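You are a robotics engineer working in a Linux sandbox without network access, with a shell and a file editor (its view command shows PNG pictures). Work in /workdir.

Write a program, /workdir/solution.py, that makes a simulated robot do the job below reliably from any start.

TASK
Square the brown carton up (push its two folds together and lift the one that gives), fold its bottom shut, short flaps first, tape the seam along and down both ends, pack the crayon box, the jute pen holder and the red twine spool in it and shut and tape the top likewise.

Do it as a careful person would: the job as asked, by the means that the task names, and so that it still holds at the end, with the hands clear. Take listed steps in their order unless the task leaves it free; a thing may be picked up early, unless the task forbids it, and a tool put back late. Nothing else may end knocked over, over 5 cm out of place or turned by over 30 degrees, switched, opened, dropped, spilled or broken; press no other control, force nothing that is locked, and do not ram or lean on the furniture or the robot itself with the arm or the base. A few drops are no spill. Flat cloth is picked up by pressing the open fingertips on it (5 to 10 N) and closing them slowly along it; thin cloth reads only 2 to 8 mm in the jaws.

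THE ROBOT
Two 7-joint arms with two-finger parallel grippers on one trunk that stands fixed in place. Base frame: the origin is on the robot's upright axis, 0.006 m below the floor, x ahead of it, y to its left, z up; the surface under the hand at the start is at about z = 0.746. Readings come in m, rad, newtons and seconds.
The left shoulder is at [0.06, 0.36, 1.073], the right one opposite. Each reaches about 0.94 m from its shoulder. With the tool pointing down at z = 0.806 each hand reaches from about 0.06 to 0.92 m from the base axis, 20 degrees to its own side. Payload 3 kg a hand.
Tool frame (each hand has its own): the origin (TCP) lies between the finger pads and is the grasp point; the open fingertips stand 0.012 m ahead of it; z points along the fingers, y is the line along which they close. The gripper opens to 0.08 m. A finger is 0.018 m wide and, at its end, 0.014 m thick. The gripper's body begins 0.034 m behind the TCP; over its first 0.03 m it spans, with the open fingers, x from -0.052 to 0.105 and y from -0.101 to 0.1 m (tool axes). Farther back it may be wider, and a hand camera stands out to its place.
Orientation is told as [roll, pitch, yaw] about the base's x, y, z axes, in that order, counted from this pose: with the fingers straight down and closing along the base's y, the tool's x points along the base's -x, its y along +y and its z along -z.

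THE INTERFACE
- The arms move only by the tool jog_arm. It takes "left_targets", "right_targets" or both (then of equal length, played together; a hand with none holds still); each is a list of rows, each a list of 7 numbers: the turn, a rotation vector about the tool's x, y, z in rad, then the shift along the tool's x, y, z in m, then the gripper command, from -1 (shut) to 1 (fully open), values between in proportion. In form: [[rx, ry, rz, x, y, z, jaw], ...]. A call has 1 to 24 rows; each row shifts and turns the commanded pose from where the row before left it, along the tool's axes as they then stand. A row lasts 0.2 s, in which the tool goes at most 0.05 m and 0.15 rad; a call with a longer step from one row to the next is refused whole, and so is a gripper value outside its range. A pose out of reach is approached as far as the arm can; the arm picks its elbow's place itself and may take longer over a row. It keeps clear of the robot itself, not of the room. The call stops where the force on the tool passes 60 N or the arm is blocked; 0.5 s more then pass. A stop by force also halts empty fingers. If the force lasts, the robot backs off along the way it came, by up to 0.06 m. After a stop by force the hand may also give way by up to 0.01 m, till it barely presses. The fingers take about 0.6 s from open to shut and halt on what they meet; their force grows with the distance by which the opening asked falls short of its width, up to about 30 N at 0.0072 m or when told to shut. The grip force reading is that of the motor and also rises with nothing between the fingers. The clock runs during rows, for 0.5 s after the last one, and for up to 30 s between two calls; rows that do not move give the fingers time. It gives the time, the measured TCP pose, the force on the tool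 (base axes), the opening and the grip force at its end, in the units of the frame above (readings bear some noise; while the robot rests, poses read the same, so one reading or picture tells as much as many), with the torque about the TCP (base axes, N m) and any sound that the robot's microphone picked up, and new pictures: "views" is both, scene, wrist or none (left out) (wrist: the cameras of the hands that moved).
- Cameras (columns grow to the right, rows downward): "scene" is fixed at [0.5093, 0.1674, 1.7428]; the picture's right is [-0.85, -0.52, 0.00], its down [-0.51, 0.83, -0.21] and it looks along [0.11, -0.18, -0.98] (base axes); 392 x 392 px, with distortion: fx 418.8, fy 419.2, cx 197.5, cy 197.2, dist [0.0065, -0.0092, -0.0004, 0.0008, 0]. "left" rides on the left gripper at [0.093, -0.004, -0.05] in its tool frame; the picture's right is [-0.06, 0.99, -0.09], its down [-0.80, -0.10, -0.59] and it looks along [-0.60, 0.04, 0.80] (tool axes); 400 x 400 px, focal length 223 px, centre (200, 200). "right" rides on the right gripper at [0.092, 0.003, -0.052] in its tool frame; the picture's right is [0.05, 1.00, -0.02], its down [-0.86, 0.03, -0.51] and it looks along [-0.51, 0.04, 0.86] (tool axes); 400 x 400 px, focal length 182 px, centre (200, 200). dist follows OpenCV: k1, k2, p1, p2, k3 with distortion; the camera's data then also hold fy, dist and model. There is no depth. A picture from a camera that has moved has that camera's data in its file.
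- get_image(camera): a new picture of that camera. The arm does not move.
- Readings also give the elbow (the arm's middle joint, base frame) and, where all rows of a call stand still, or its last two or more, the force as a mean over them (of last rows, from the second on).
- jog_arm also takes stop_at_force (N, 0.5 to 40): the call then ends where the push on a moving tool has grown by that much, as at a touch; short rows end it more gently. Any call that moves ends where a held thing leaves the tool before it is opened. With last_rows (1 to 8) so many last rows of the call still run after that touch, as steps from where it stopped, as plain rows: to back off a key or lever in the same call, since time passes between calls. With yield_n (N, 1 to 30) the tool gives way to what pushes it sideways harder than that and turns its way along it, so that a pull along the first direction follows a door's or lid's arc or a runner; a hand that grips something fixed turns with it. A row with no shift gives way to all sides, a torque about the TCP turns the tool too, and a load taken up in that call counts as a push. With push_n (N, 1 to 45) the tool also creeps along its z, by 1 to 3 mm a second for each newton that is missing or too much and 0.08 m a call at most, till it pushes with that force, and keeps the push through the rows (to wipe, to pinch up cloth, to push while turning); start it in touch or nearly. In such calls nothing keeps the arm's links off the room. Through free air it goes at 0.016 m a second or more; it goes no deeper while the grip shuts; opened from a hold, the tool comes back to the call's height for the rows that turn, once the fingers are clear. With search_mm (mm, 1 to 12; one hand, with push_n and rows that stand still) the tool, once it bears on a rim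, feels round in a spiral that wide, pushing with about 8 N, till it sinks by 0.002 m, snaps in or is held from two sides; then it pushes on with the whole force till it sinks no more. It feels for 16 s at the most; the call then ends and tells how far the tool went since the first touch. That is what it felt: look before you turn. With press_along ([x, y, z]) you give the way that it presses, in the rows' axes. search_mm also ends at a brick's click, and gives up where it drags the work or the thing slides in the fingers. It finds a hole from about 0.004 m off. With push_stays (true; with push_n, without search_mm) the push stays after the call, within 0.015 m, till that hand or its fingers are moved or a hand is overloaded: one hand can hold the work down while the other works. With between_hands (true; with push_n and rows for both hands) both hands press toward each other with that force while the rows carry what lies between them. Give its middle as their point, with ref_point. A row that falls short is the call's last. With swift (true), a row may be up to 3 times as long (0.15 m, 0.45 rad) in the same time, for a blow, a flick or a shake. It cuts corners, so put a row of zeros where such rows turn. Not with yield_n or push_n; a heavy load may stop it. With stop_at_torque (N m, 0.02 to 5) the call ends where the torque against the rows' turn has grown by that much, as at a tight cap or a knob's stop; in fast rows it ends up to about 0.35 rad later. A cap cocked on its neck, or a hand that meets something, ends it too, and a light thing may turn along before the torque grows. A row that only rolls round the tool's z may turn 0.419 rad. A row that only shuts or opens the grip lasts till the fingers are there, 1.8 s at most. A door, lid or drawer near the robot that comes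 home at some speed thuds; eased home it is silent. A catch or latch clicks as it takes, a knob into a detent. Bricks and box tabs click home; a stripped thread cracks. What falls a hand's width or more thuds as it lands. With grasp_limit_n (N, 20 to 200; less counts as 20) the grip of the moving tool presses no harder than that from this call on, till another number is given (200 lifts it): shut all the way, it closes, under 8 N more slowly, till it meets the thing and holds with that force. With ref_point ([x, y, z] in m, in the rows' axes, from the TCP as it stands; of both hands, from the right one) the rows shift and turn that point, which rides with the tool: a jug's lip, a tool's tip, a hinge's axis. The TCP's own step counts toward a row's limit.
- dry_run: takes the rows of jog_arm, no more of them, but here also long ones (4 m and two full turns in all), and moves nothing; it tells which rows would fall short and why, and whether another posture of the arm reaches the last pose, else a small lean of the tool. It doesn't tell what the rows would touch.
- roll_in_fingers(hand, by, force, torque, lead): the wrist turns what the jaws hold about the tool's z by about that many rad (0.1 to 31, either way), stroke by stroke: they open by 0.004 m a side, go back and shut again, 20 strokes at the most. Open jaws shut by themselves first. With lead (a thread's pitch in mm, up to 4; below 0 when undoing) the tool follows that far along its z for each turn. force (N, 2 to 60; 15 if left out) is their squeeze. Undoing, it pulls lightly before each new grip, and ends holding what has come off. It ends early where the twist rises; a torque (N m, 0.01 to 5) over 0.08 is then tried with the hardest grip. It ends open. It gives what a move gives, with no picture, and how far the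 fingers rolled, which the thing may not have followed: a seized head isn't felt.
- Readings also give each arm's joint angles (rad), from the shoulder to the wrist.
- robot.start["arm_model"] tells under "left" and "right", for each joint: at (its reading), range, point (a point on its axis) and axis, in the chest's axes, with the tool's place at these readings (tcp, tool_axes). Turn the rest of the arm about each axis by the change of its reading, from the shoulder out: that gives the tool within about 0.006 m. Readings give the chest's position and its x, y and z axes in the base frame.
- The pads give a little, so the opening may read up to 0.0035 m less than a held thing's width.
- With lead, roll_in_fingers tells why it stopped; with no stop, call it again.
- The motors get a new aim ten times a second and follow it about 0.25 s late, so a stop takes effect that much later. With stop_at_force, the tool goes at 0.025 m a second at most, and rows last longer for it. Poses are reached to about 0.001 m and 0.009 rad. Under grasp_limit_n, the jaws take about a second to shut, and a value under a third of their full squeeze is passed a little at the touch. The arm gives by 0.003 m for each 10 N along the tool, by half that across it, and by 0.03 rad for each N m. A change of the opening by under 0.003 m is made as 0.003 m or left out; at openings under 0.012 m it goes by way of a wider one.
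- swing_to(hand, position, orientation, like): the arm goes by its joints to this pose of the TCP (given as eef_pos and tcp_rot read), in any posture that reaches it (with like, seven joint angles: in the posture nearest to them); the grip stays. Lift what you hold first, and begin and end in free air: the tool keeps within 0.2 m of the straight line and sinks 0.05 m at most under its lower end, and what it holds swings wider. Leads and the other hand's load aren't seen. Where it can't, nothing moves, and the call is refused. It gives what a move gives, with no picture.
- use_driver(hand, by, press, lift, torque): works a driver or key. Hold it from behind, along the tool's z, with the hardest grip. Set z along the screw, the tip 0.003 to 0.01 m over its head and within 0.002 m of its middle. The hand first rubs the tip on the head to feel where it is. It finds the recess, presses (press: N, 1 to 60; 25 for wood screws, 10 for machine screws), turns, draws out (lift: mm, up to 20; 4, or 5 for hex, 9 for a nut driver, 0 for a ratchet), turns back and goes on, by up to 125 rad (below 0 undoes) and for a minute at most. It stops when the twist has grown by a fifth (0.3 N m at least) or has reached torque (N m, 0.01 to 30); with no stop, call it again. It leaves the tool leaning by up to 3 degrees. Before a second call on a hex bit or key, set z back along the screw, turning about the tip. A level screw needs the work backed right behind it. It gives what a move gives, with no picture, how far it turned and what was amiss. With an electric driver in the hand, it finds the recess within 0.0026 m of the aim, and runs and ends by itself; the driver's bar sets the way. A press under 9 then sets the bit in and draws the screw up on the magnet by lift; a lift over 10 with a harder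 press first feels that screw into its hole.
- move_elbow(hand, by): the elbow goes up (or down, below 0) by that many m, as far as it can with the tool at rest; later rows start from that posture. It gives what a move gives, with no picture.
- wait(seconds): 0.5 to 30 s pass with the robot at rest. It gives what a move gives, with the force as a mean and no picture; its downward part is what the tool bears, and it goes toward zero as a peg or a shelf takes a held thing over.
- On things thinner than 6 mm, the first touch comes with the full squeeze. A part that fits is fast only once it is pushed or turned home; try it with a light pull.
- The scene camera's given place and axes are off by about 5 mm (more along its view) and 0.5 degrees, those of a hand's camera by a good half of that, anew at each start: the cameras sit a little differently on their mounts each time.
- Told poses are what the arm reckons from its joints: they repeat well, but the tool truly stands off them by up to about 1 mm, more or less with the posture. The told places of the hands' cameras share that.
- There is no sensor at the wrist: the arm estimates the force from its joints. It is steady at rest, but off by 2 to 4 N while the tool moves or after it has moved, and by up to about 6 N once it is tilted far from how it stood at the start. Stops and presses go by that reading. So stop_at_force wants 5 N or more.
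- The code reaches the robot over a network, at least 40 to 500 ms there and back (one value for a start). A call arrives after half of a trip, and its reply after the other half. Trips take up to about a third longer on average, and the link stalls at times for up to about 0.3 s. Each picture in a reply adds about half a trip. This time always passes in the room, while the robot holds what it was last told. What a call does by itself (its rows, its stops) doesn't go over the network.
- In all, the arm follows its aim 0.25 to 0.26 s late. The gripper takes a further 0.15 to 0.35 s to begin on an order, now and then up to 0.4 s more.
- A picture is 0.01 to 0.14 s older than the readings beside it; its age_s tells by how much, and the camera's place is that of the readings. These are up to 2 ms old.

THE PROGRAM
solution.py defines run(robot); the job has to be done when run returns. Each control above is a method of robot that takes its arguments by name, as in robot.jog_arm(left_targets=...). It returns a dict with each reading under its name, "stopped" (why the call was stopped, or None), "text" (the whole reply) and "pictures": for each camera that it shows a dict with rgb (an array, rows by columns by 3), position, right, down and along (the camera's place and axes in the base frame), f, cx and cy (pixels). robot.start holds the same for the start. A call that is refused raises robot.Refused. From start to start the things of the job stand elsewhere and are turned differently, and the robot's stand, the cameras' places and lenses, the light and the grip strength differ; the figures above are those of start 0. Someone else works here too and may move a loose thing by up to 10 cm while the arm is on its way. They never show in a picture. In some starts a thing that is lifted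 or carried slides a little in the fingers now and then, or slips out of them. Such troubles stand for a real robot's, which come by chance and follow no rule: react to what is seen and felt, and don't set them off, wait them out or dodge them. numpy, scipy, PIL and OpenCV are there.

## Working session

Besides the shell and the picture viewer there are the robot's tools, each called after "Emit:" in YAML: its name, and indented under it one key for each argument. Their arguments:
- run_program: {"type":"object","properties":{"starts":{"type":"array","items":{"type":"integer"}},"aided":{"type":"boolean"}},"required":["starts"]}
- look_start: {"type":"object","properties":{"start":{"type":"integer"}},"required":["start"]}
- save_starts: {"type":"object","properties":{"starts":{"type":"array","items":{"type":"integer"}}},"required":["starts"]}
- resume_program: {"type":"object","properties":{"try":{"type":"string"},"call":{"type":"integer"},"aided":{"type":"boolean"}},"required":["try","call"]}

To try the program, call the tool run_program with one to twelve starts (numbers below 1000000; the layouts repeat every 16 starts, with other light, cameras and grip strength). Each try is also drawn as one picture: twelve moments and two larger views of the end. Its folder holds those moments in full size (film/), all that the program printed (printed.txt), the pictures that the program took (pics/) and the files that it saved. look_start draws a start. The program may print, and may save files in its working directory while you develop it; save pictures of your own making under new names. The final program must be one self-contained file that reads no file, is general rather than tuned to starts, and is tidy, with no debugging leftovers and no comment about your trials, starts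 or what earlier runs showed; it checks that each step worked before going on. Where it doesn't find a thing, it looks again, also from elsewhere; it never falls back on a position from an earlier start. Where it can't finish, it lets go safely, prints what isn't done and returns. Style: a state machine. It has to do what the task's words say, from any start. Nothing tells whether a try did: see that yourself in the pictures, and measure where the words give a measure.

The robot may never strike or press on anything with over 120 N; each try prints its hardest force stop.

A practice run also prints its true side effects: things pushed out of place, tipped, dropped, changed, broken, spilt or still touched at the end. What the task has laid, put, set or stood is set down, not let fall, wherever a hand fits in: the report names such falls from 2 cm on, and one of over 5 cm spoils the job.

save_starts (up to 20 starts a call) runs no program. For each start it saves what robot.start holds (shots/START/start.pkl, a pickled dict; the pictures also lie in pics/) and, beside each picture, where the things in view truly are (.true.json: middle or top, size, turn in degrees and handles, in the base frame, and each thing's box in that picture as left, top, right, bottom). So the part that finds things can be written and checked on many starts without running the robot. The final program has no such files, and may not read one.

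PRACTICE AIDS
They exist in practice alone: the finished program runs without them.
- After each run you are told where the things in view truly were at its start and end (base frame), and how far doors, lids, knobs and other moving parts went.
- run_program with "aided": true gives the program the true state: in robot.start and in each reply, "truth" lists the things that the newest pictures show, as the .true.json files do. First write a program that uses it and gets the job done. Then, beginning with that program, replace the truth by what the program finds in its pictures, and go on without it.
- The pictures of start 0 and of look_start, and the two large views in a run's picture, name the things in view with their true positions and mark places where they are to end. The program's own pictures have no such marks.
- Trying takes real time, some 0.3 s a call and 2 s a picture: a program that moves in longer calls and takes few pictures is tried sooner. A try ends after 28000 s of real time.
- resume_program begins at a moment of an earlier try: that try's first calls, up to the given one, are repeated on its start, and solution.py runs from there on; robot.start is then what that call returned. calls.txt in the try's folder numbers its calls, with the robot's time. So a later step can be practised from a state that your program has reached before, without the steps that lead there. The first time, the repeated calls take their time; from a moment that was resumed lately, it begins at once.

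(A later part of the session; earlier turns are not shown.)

```bash
cd /workdir && ls && cat lib0.py
```

```text
e1.py
e_flip.py
e_flip0.py
e_long.py
e_long0.py
e_short.py
e_spread.py
e_square.py
e_stand.py
e_tape1.py
e_tape2.py
e_tape3.py
endv.py
fake.py
geo.py
h0.pkl
h1.pkl
h2.pkl
kin.py
l0.pkl
l0.png
last.sh
lay.py
lib0.py
lib1.py
log.txt
mont.py
montr.py
pics
r0.pkl
r0.png
runs
s0.pkl
s0.png
s1.pkl
s1.png
s2.pkl
s2.png
shots
solution.py
start0
state.pkl
t.py
tr.py
v
import numpy as np, cv2, pickle, time
from scipy.spatial.transform import Rotation as Rot
np.set_printoptions(precision=4, suppress=True, linewidth=160)
_log=open('log.txt','w')
def print(*a): _log.write(' '.join(map(str,a))+'\n'); _log.flush()
R0 = np.diag([-1., 1., -1.])
Z = np.array([0., 0., 1.])
A = lambda *a: np.array(a, float)
I=lambda v:','.join(str(int(round(x))) for x in v)
def unit(v): v=np.asarray(v,float); return v/np.linalg.norm(v)
def rot(axis, deg): return Rot.from_rotvec(unit(axis)*np.radians(deg)).as_matrix()
def frame(z, x):
    z=unit(z); x=np.asarray(x,float); x=unit(x-z*(x@z)); return np.column_stack([x,np.cross(z,x),z])
class Bot:
    def __init__(s, robot):
        s.r=robot; s.last=robot.start
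        s.cmd={}; s.jaw={}
        for h in ('left','right'):
            s.cmd[h]=s.pose(h)
            g=s.last[h+'_finger_gap']
            s.jaw[h]=-1. if s.last[h+'_grasp_force']>15 else float(np.clip(g/0.04-1,-1,1))
        s.cam={}
        for h in ('left','right'):
            c=s.last.get('pictures',{}).get(h)
            if c is not None: s.setcam(h,c)
    def setcam(s,h,c):
        p,R=s.pose(h); s.cam[h]=(R.T@(np.array(c['position'])-p), R.T@np.column_stack([c['right'],c['down'],c['along']]))
    def pose(s,h):
        return np.array(s.last[h+'_eef_pos']), Rot.from_euler('xyz',s.last[h+'_tcp_rot']).as_matrix()@R0
    def force(s,h): return np.array(s.last[h+'_wrist_force'])
    def sync(s,hs=('left','right')):
        for h in hs: s.cmd[h]=s.pose(h)
    def show(s,tag='',hs=('left','right')):
        L=s.last
        o=f"[{tag}] t={L['t']:.0f} {(L['stopped'] or '')[:90]}"
        for h in hs:
            p,R=s.pose(h)
            o+=f" | {h[0]} {I(p*1000)} e={I((p-s.cmd[h][0])*1000)} r={np.degrees(Rot.from_matrix(R@s.cmd[h][1].T).magnitude()):.0f} F={I(L[h+'_wrist_force'])} g={L[h+'_finger_gap']*1000:.0f}"
            if getattr(s,'verbose',0): o+=f" T={L[h+'_wrist_torque']} q={np.round(L[h+'_joint angles'],2)}"
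        ex=[l for l in L['text'].split('\n') if not l.startswith(('left','right','t:','chest','stop'))]
        print(o, ex if ex else '')
    def path(s, left=None, right=None, step=0.04, turn=0.14, tag=None, **kw):
        """left/right: list of (p,R[,gap]) waypoints"""
        W={h:w for h,w in (('left',left),('right',right)) if w}
        n=max(len(w) for w in W.values())
        rows={h:[] for h in W}; poses={h:[] for h in W}; cur={h:s.cmd[h] for h in W}; jaw=dict(s.jaw)
        for i in range(n):
            seg={}; m=1
            for h,w in W.items():
                t=w[min(i,len(w)-1)]
                p=cur[h][0] if t[0] is None else np.array(t[0],float); R=cur[h][1] if t[1] is None else t[1]
                if len(t)>2 and t[2] is not None: jaw[h]=float(np.clip(t[2]/0.04-1,-1,1))
                rv=Rot.from_matrix(cur[h][1].T@R).as_rotvec()
                seg[h]=(cur[h][0],cur[h][1],p-cur[h][0],rv)
                m=max(m,int(np.ceil(np.linalg.norm(p-cur[h][0])/step-1e-6)),int(np.ceil(np.linalg.norm(rv)/turn-1e-6)))
            for h,(p0,R0_,dp,rv) in seg.items():
                for k in range(1,m+1):
                    p=p0+dp*k/m; R=R0_@Rot.from_rotvec(rv*k/m).as_matrix()
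                    rows[h].append([*map(float,rv/m),*map(float,cur[h][1].T@(p-cur[h][0])),jaw[h]])
                    cur[h]=(p,R); poses[h].append((p,R,jaw[h]))
        N=len(next(iter(rows.values())))
        for a in range(0,N,24):
            s.last=s.r.jog_arm(**{h+'_targets':rows[h][a:a+24] for h in W},**kw)
            for h in W:
                p,R,j=poses[h][min(a+24,N)-1]; s.cmd[h]=(p,R); s.jaw[h]=j
            if s.last['stopped']:
                s.show(tag or 'STOP'); s.sync(W); return s.last
        if tag: s.show(tag,getattr(s,'hs',None) or list(W))
        if 'push_n' in kw or 'yield_n' in kw: s.sync(W)
        return s.last
    def go(s,h,p=None,R=None,gap=None,**kw): return s.path(**{h:[(p,R,gap)]},**kw)
    def grip(s,h,gap,**kw): return s.path(**{h:[(None,None,gap)]*3},**kw)
    def pic(s,c,name=None):
        r=s.r.get_image(camera=c); P=r['pictures'][c]
        if name:
            cv2.imwrite(name+'.png',P['rgb'][:,:,::-1]); pickle.dump((P,r.get('truth')),open(name+'.pkl','wb'))
        s.truth=r.get('truth')
        if c!='scene' and c not in s.cam: s.setcam(c,P)
        return P
    def campose(s,h,eye,at,down):
        """tool pose that puts the camera at eye, looking at `at`"""
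        cp,cR=s.cam[h]; z=unit(np.array(at)-eye); d=np.array(down,float); d=unit(d-z*(d@z))
        R=np.column_stack([np.cross(d,z),d,z])@cR.T
        U,_,Vt=np.linalg.svd(R); R=U@Vt
        return np.array(eye)-R@cp,R
    def tr(s,cam='scene',name=None,tag=''):
        if cam: s.pic(cam,name); T=s.truth
        else: T=s.last.get('truth')
        if isinstance(T,dict): T=T['things']
        s.T={t['name'].replace('brown carton ',''):t for t in T}
        o=[]
        for n,t in s.T.items():
            if 'now' in t and abs(t['now'])>0.5 and n not in('back wall',): o.append(''.join(w[0] for w in n.split()[:2]).upper()+f"={t['now']:.0f}")
        o.sort(key=lambda x:x[1]+x[0])
        for n in getattr(s,'names',('brown carton',)):
            t=s.T.get(n)
            if t: o.append(f"{n[-6:]}:{I(1000*np.array(t.get('centre',t.get('top'))))} yaw {t.get('yaw')} tilt {t.get('tilt')}")
        print(' T',tag or name or '',' '.join(o)); return s.T
    def save(s): pickle.dump({k:v for k,v in s.last.items() if k!='pictures'},open('state.pkl','wb'))
```

```bash
cd /workdir && cat lib1.py && cp e1.py e_pack.py && cat e1.py
```

```text
def tips(gap,which=(-1,1)):
    return np.array([[x,s*y,0.012] for s in which for x in(-0.009,0.009) for y in(gap/2,gap/2+0.014)])
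def touch(R,gap,pt,m,finger=0):
    """TCP so that fingertip `finger` (+-1, 0: both) is over pt and just touches the plane with normal m"""
    T=tips(gap,(finger,) if finger else (-1,1))@R.T; c=T.mean(0)
    return (pt-c+m*((c-T)@m).max(),R,gap)
Bot.two=lambda b,L,**k: b.path(left=[l[0] for l in L],right=[l[1] for l in L],**k)
X=A(1,0,0); Y=A(0,1,0)
def lean(n,deg,x): k=np.radians(deg); return frame(-Z*np.cos(k)-n*np.sin(k),x)
def box(b):
    T=b.tr(None); t=T['brown carton']; a=np.radians(t['yaw']); u=A(np.cos(a),np.sin(a),0); v=np.cross(Z,u)
    return np.array(t['centre'])+v*0.077,u,v
def _bx(x0,x1,y0,y1,z0,z1,d=0.003):
    g=[np.linspace(a,b,max(2,int((b-a)/d)+1)) for a,b in((x0,x1),(y0,y1),(z0,z1))]; P=np.stack(np.meshgrid(*g,indexing='ij'),-1)
    m=np.ones(P.shape[:3],bool); m[1:-1,1:-1,1:-1]=False; return P[m]
def _cyl(r,z0,z1): return np.array([[r*np.cos(a),r*np.sin(a),z] for a in np.arange(0,6.28,0.1) for z in np.arange(z0,z1,0.004)])
_H={'palm':np.vstack([_bx(-.02,.02,-.101,.101,-.07,-.034),_bx(-.022,.022,-.1,.1,-.105,-.07),_cyl(.032,-.112,-.05)]),'block':_bx(-.055,-.025,-.016,.016,-.079,-.043),
 'cam':_bx(-.0135,.0135,-.017,.017,-.0135,.0135)@rot(Y,-34).T+A(.09,0,-.064),'rod':np.linspace([.027,0,-.089],[.078,0,-.068],20),'wrist':np.vstack([_cyl(.045,-.27,-.11),_bx(-.02,.02,.04,.095,-.145,-.112)])}
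def handpts(gap):
    H=dict(_H)
    for s in(-1,1):
        f=np.vstack([_bx(-.009,.009,gap/2,gap/2+.014,-.007,.012),_bx(-.01,.01,gap/2+.012,gap/2+.027,-.034,-.022)]); H['f+' if s>0 else 'f-']=f*A(1,s,1)
    return H
def panels(c,u,v,w,ang,low=(0,0,0,0)):
    """c centre of walls, w up; ang: flaps at +w end (-u,+u,-v,+v)"""
    P={}
    for i,(n,a,e,h,hl) in enumerate(((-u,v,.112,.049,.072),(u,v,.112,.049,.072),(-v,u,.077,.053,.11),(v,u,.077,.053,.11))):
        nm='-+'[i%2]+'uv'[i//2]; P['W'+nm]=(c+n*e,np.column_stack([a,w,n]),A(hl+.002,h,.002))
        for s,an in((1,ang),(-1,low)):
            t=np.radians(an[i]); d=s*w*np.cos(t)-n*np.sin(t); P[('F' if s>0 else 'f')+nm]=(c+n*e+s*w*h+d*.038,np.column_stack([a,d,np.cross(a,d)]),A(hl,.038,.002))
    return P
def clash(W,P,thr=0.006,zt=None):
    p,R,gap=W; o=[]
    for n,q in handpts(gap).items():
        q=p+q@R.T
        for m,(c,Rp,h) in P.items():
            e=np.abs((q-c)@Rp)-h; d=(np.linalg.norm(np.maximum(e,0),axis=1)+np.minimum(e.max(1),0)).min()
            if d<thr: o.append(f'{n}/{m}:{d*1000:.0f}')
        if zt and q[:,2].min()-zt<thr: o.append(f'{n}/table:{(q[:,2].min()-zt)*1000:.0f}')
    return ' '.join(o)
ROLL=A(-0.184,-0.036,0)
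def gunpose(pt,psi,u=X):
    t=np.radians(psi); R=frame(np.cross(Z,u),Z*np.cos(t)-u*np.sin(t)); return (pt-R@ROLL,R)
def press(pt,n,lean,deg,gap):
    t=np.radians(deg); R=frame(-n*np.cos(t)-lean*np.sin(t),lean)
    return (pt-R@A(0,0,0.012)+n*0.009*abs(np.sin(t)),R,gap)
def sq(c,ax,half,lean,deg=25,gap=0.03): return press(c-ax*half,-ax,lean,deg,gap),press(c+ax*half,ax,lean,deg,gap)
def run(robot):
    b=Bot(robot); zt=0.747; b.names=('back wall','crayon box','jute pen holder','red twine spool'); b.verbose=0
    c=A(0.602,0.027,zt); up=lambda p,h:A(p[0],p[1],zt+h)
    b.two([((A(0.6,0.3,1.03),None),(A(0.5,-0.25,1.08),R0))])
    def tl(x,be): return rot(np.cross(x,Z),be)@frame(-Z,x)
    a=np.radians(83); ex=A(np.cos(a),np.sin(a),0)
    for nm,g,Rg,p,Rp,w in (('box',A(0.757,0.284,zt+0.023)+ex*0.028,tl(ex,29),c+A(0,0.036,0.038),tl(Y,29),0.046),
        ('spool',A(0.667,0.366,zt+0.035),tl(Y,15),c+A(0,0.038,0.035+0.032),tl(Y,15),0.049),
        ('holder',A(0.503,0.285,zt+0.06),tl(Y,0),c+A(0,-0.022,0.06+0.032),tl(Y,0),0.056)):
        b.path(left=[(up(g,0.26),Rg,0.075),(up(g,0.1),Rg),(g,Rg)],tag='at '+nm)
        b.grip('left',0,grasp_limit_n=20,tag='grip'); print(b.last['left_grasp_force'])
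        b.path(left=[(up(g,0.22),Rg),(up(p,0.22),Rp)],tag='over'); b.tr(None)
        b.path(left=[(p,Rp)],step=0.01,stop_at_force=8,tag='in'); b.tr(None)
        b.grip('left',w+0.012); b.path(left=[(up(p,0.22),Rp)],step=0.02,tag='out'); b.tr(None)
    b.path(left=[(up(c,0.26),None)]); b.pic('left','l0'); b.save()
    c[2]=zt+0.104; u=-X; v=-Y
    def short(s,th,r,al,off=0,gap=0.06):
        n=s*u; t=np.radians(th)
        R=rot(np.cross(Z,n),al)@frame(-Z,s*v)
        d=Z*np.cos(t)-n*np.sin(t); m=n*np.cos(t)+Z*np.sin(t)
        return touch(R,gap,c+n*0.112+d*r+m*(0.002+off),m,-1)
    S=lambda *a,**k:(short(-1,*a,**k),short(1,*a,**k))
    b.verbose=1
    b.two([S(0,0.15,25,0.03),S(0,0.055,25,0.015)],tag='pre');b.tr(None)
    b.verbose=0
    b.two([S(0,0.055,25),S(15,0.054,25),S(30,0.052,25),S(45,0.05,25),S(60,0.046,25),S(75,0.042,22),S(90,0.036,20)],step=0.006,tag='90');b.tr(None)
    b.two([S(105,0.032,20),S(120,0.03,20),S(135,0.03,20)],step=0.006,tag='135');b.tr(None)
    for th in (150,165,175):
        b.two([S(th,0.03,12)],step=0.003,tag=str(th));b.tr(None)
    b.two([S(135,0.03,20),S(105,0.03,18),S(90,0.036,20),S(90,0.03,25,0.12)],step=0.006,tag='up');b.tr(None)
```

```bash
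cd /workdir; for f in e_stand e_short e_long e_tape1 e_tape2 e_tape3; do echo "## $f"; cat $f.py; done
```

```text
## e_stand
def square(b,C,u):
    v=np.cross(Z,u); P=lambda U,V,H: C+u*U+v*V+Z*H
    def WL(deg,U,H):
        t=np.radians(deg); R=frame(-Z*np.cos(t)+u*np.sin(t), -u)
        return (P(U,0,H)-R@A(-0.009,0,0.012),R,0.04)
    k=np.radians(4.5); RR=frame(-Z*np.cos(k)-u*np.sin(k),-v)
    def WR(U,H): return (P(U,0,H)-RR@A(0,-0.04,0.012),RR,0.08)
    def right(ang,d,press=0,sh=0):
        t=np.radians(ang); U=0.11+0.15*np.cos(t)+0.0035*np.sin(t); H=0.008+0.15*(np.sin(t)-0.035)
        return WR(U-d+sh,H-press)
    def left(ang,d,tl,sh=0):
        t=np.radians(ang); k=np.radians(tl); hl=0.001+0.018*np.sin(k)
        blk=A(0.043*np.cos(k)-0.055*np.sin(k), hl+0.043*np.sin(k)+0.055*np.cos(k))
        blk=A(0.046*np.cos(k)-0.055*np.sin(k), hl+0.046*np.sin(k)+0.055*np.cos(k))
        ul=min(-0.0035*np.sin(t), (blk[1]-0.0035)/np.tan(t)-0.0035/np.sin(t)-blk[0])
        return WL(tl,-0.11+ul+d+sh,hl)
    b.path(left=[WL(0,-0.13,0.2),WL(0,-0.118,0.02),WL(0,-0.118,0.001)],right=[WR(0.275,0.2),WR(0.268,0.02),WR(0.268,0.008)],tag='above')
    for seq in ([(2,0.01,0,0),(4,0.014,0,0),(7,0.016,0,0),(10,0.012,0,0)],[(15,0.008,0,0),(20,0.006,0,0),(30,0.005,0,0),(40,0.004,0,0)],[(50,.003,0,0),(60,.003,5,0.0),(70,.003,10,0.0),(80,.003,15,0.0)],[(90,.003,20,0)],[(97,.003,22,0.003)]):
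        S=lambda a:0.04*min(1,1-np.cos(np.radians(a)))
        b.path(left=[left(a,d,tl,S(a)) for a,d,tl,pr in seq],right=[right(a,d,pr,S(a)) for a,d,tl,pr in seq],step=0.005,tag=f'a{seq[-1][0]}');b.tr(None)
    C=C+u*0.04
    b.path(left=[WL(20,-0.19,0.04),WL(0,-0.25,0.15),WL(0,-0.30,0.25)],tag='off');b.tr(None)
    b.path(right=[right(a,0,0.004) for a in (90,100,110,120,127,133)],step=0.01,tag='over');b.tr(None)
    b.path(right=[right(a,0,0.004) for a in (127,120,110,100,90)],step=0.01,tag='back');b.tr(None)
    b.path(right=[right(90,-0.005,-0.03)],step=0.01,tag='up');b.tr(None)
def press(pt,n,lean,deg,gap):
    t=np.radians(deg); R=frame(-n*np.cos(t)-lean*np.sin(t),lean)
    return (pt-R@A(0.009*np.sign(deg),0,0.012),R,gap)
def sq(c,ax,half,lean,deg=25,gap=0.03): return press(c-ax*half,-ax,lean,deg,gap),press(c+ax*half,ax,lean,deg,gap)
def run(robot):
    b=Bot(robot); b.verbose=0
    def two(L,**k): return b.path(left=[l[0] for l in L],right=[l[1] for l in L],**k)
    zt=0.747; C=A(0.614,0.016,zt); a=np.radians(-86); u=A(np.cos(a),np.sin(a),0); v=np.cross(Z,u)
    Rn=frame(-Z,-v)
    Ri=frame(-Z,-u)
    b.path(right=[(C+u*0.28+Z*0.12,Ri,0.05),(C+u*0.28+Z*0.014,Ri)])
    b.path(right=[(C+u*0.229+Z*0.014,Ri),(C+u*0.24+Z*0.014,Ri),(C+u*0.24+Z*0.1,Ri)],step=0.01,tag='slid');T=b.tr(None); C[:2]=T['brown carton']['centre'][:2]; a=np.radians(T['brown carton']['yaw']); u=A(np.cos(a),np.sin(a),0); v=np.cross(Z,u)
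    square(b,C,u); C=C+u*0.04
    c=C+Z*0.118
    ln=lambda d: -v*np.cos(np.radians(d))+Z*np.sin(np.radians(d))
    Rn=frame(-Z,-v)
    two([((c+Z*0.12-u*0.22,Rn),(c+Z*0.12+u*0.22,Rn))],tag='n')
    two([sq(c+Z*0.06,u,0.16,ln(0),0),sq(c,u,0.13,ln(0),0)],tag='pre2')
    two([sq(c,u,0.109,ln(0),0)],step=0.005,tag='sq');b.tr(name='s0')
    c3=C+Z*0.128
    two([sq(c+Z*0.08,u,0.109,ln(0),0)]+[sq(c+Z*0.08,u,0.109,ln(d),0) for d in range(10,91,10)]+[sq(c3+Z*0.01,u,0.109,ln(90),0)],step=0.02,turn=0.1,tag='turned');b.tr(None)
    two([sq(c3,u,0.109,ln(90),0),sq(c3,u,0.13,ln(90),0)],step=0.004,tag='down');T=b.tr(name='s1')
    for n,t in T.items():
        if 'now' in t: print(n,t['centre'],t['pivot'],t['axis'])
    b.save()
## e_short
def run(robot):
    b=Bot(robot)
    zt=0.747; c=A(0.564,0.010,0.925); a=np.radians(-91); u=A(np.cos(a),np.sin(a),0); v=np.cross(Z,u)
    def short(s,th,r,al,off=0,ga=22,gap=0.06,vo=-0.004):
        n=s*u; t=np.radians(th)
        R=rot(np.cross(Z,n),al)@rot(Z,s*ga)@frame(-Z,-v)
        d=Z*np.cos(t)-n*np.sin(t); m=n*np.cos(t)+Z*np.sin(t)
        return touch(R,gap,c+n*0.112+v*vo+d*r+m*(0.002+off),m,s)
    S=lambda *a,**k:(short(-1,*a,**k),short(1,*a,**k))
    b.two([((b.cmd['left'][0]-u*0.03+Z*0.1,None),(b.cmd['right'][0]+u*0.03+Z*0.1,None)),S(0,0.07,45,0.04),S(0,0.055,40,0.01)],tag='pre');b.tr(None)
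    b.two([S(0,0.055,40),S(15,0.054,40),S(30,0.052,38),S(45,0.05,35),S(60,0.046,32),S(75,0.042,28),S(90,0.036,20)],step=0.006,tag='90');b.tr(None)
    b.two([S(105,0.032,20),S(120,0.03,20)],step=0.006,tag='120');b.tr(None)
    b.two([S(105,0.032,20),S(90,0.036,20),S(75,0.042,28),S(60,0.046,32),S(45,0.05,35)],step=0.006,tag='45');b.tr(None)
    b.two([S(60,0.046,32),S(75,0.042,28),S(90,0.036,20),S(105,0.032,20),S(120,0.03,20),S(135,0.03,20)],step=0.006,tag='135');b.tr(None)
    for th in (145,155,165):
        b.two([S(th,0.03,12)],step=0.003,tag=str(th));b.tr(None)
    b.two([S(135,0.03,20),S(105,0.03,18),S(90,0.036,20),S(75,0.042,28),S(60,0.046,32),S(45,0.05,35)],step=0.006,tag='45');b.tr(None)
    b.two([S(90,0.03,25,0.12)],tag='up');b.tr(name='s2')
    b.save()
## e_long
def run(robot):
    b=Bot(robot); zt=0.747
    b.two([((A(0.55,0.33,1.1),R0),(A(0.5,-0.2,1.1),R0))],tag='up')
    c,u,v=box(b); c[2]=0.929
    R=frame(-Z,-u); g=c-v*0.077+Z*0.06
    b.path(right=[(g+Z*0.08,R,0.05),(g,R)]); b.grip('right',0,tag='pinch')
    c2=A(0.60,0.03,0.929); ang=-np.degrees(np.arctan2(u[1],u[0]))
    b.path(right=[(c+(c2-c)*f+rot(Z,ang*f)@(g-c),rot(Z,ang*f)@R) for f in np.linspace(0.1,1,10)],turn=0.1,tag='yawed')
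    b.grip('right',0.05); b.go('right',b.cmd['right'][0]+Z*0.08)
    c,u,v=box(b); c[2]=0.929
    def long(s,th,r,al,off=0,gap=0.06):
        n=s*v; t=np.radians(th); R=lean(n,al,n)
        d=Z*np.cos(t)-n*np.sin(t); m=n*np.cos(t)+Z*np.sin(t)
        return touch(R,gap,c+n*0.077+d*r+m*(0.002+off),m)
    S=lambda *a,**k:(long(1,*a,**k),long(-1,*a,**k))
    b.two([S(0,0.14,35,0.04),S(0,0.055,35,0.02)],tag='pre');b.tr(None)
    for th in (15,30,45,60,75,90,96):
        r=b.two([S(th,0.055-0.015*th/90,35)],step=0.004,tag=str(th));b.tr(None)
        if r['stopped'] or np.linalg.norm(b.force('left'))>30: break
    b.pic('scene','s0')
    b.two([S(th,0.055-0.015*th/90,35) for th in (75,60,45,30)]+[S(0,0.14,35,0.04)],step=0.01,tag='off');b.tr(None)
    b.save()
## e_tape1
def run(robot):
    b=Bot(robot); zt=0.747; b.names=('brown carton','red tape gun')
    c=A(0.603,0.027,0.931)
    a=np.radians(-38); gx=A(np.cos(a),np.sin(a),0); gy=np.cross(Z,gx)
    G=A(0.602,-0.341,0.776)-0.0925*gx-0.0175*gy+gx*0.052; R=frame(-Z,-gx)
    b.path(left=[(A(0.55,0.2,1.1),R0,0.08)],right=[(G+Z*0.25,R0,0.06),(G+Z*0.15,R,0.06),(G,R)],tag='at')
    b.grip('right',0,tag='grip'); b.go('right',G+Z*0.05,step=0.01); b.go('right',G+Z*0.3)
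    b.verbose=1
    b.path(right=[gunpose(A(0.62,-0.25,1.0),0),gunpose(A(0.75,0.027,1.0),-10)],tag='turn')
    b.verbose=0
    h=c-X*0.07
    b.path(left=[(h+Z*0.12,R0),(h+Z*0.06,R0)]); b.go('left',h+Z*0.004,step=0.006,tag='hold'); b.tr(None)
    b.hs=('left','right')
    b.path(right=[gunpose(c+A(0.14,0,-0.055),-20)],tag='far')
    b.save()
    b.path(right=[gunpose(c+A(0.118,0,-0.055),-20)],step=0.004,tag='press'); b.tr(None)
    b.path(right=[gunpose(c+A(0.118,0,-0.005),-20)],step=0.006,tag='up'); b.tr(None)
    b.path(right=[gunpose(c+A(0.114,0,0.004),-15),gunpose(c+A(0.10,0,0.007),-5)],step=0.004,tag='edge'); b.tr(None)
    b.path(right=[gunpose(c+A(0.06,0,0.007),0)],step=0.006,tag='top'); b.tr(None)
    b.pic('left','l0'); b.pic('right','r0'); T=b.tr('scene','s0'); print(list(T))
## e_tape2
def run(robot):
    b=Bot(robot); zt=0.747; b.names=('brown carton','red tape gun',); b.verbose=0; b.pic('left')
    c=A(0.603,0.027,0.931); b.show('start',['right'])
    def G(*L,**k):
        b.path(right=[gunpose(c+A(x,0,z),p) for x,z,p in L],tag=str(L[-1]),**k); print('      tq',b.last['right_wrist_torque'])
    G((0.118,-0.055,-20),step=0.004)
    G((0.118,-0.005,-20),step=0.006)
    G((0.118,0.004,-20),(0.116,0.008,-20),(0.110,0.009,-20),(0.104,0.006,-15),step=0.003)
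    G((0.08,0.007,0),(0.04,0.007,0),step=0.005)
    b.path(left=[(b.cmd['left'][0]+Z*0.06,None),(A(0.55,0.25,1.05),R0)],tag='away'); b.sync(['left'])
    G((-0.095,0.007,10),step=0.008); b.tr(None)
    b.verbose=1
    G((-0.10,0.007,55),step=0.008); b.tr(None)
    b.verbose=0
    h=c+X*0.06
    b.path(left=[(h+Z*0.12+Y*0.15,R0),(h+Z*0.05,R0)]); b.go('left',h+Z*0.004,step=0.006,tag='hold'); b.tr(None)
    G((-0.112,0.007,55),(-0.117,0.004,58),(-0.119,-0.002,60),step=0.003)
    G((-0.120,-0.055,65),step=0.006); b.tr(None)
    b.save()
    for p in (55,45,40,35):
        G((-0.120,-0.055,p),step=0.006)
    G((-0.120,-0.065,35),step=0.003)
    for x in (-0.135,-0.15,-0.17,-0.2):
        G((x,-0.055,35),step=0.006)
    b.tr(None)
## e_tape3
def run(robot):
    b=Bot(robot); zt=0.747; b.names=('brown carton','red tape gun',); b.verbose=0; b.pic('left')
    c=A(0.603,0.027,0.931); b.cmd['right']=gunpose(c+A(-0.10,0,0.007),55); b.show('start',['right'])
    def G(*L,**k):
        b.path(right=[gunpose(c+A(x,0,z),p) for x,z,p in L],tag=str(L[-1]),**k); print('      tq',b.last['right_wrist_torque'])
    b.go('left',b.cmd['left'][0]-Z*0.004)
    G((-0.108,0.007,55),(-0.110,0.016,55),(-0.128,0.016,60),(-0.128,-0.008,60),step=0.003)
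    for x in (-0.121,-0.119,-0.117,-0.115): G((x,-0.008,60),step=0.003)
    b.tr(None)
    G((-0.115,-0.055,60),step=0.006); b.tr(None)
    b.save()
    for p in (50,45,40,35):
        G((-0.115,-0.055,p),step=0.006)
    for x in (-0.135,-0.15,-0.17,-0.2,-0.23):
        G((x,-0.055,40),step=0.006)
    b.tr(None)
    b.path(right=[gunpose(A(0.42,-0.3,1.0),10)],left=[(b.cmd['left'][0]+Z*0.08,None)],tag='away'); b.sync()
    b.path(left=[(A(0.45,0.3,1.05),R0),b.campose('left',c+A(-0.22,0.17,0.08),c+A(-0.11,0,-0.02),-Z)],tag='look')
    b.pic('left','l0')
```

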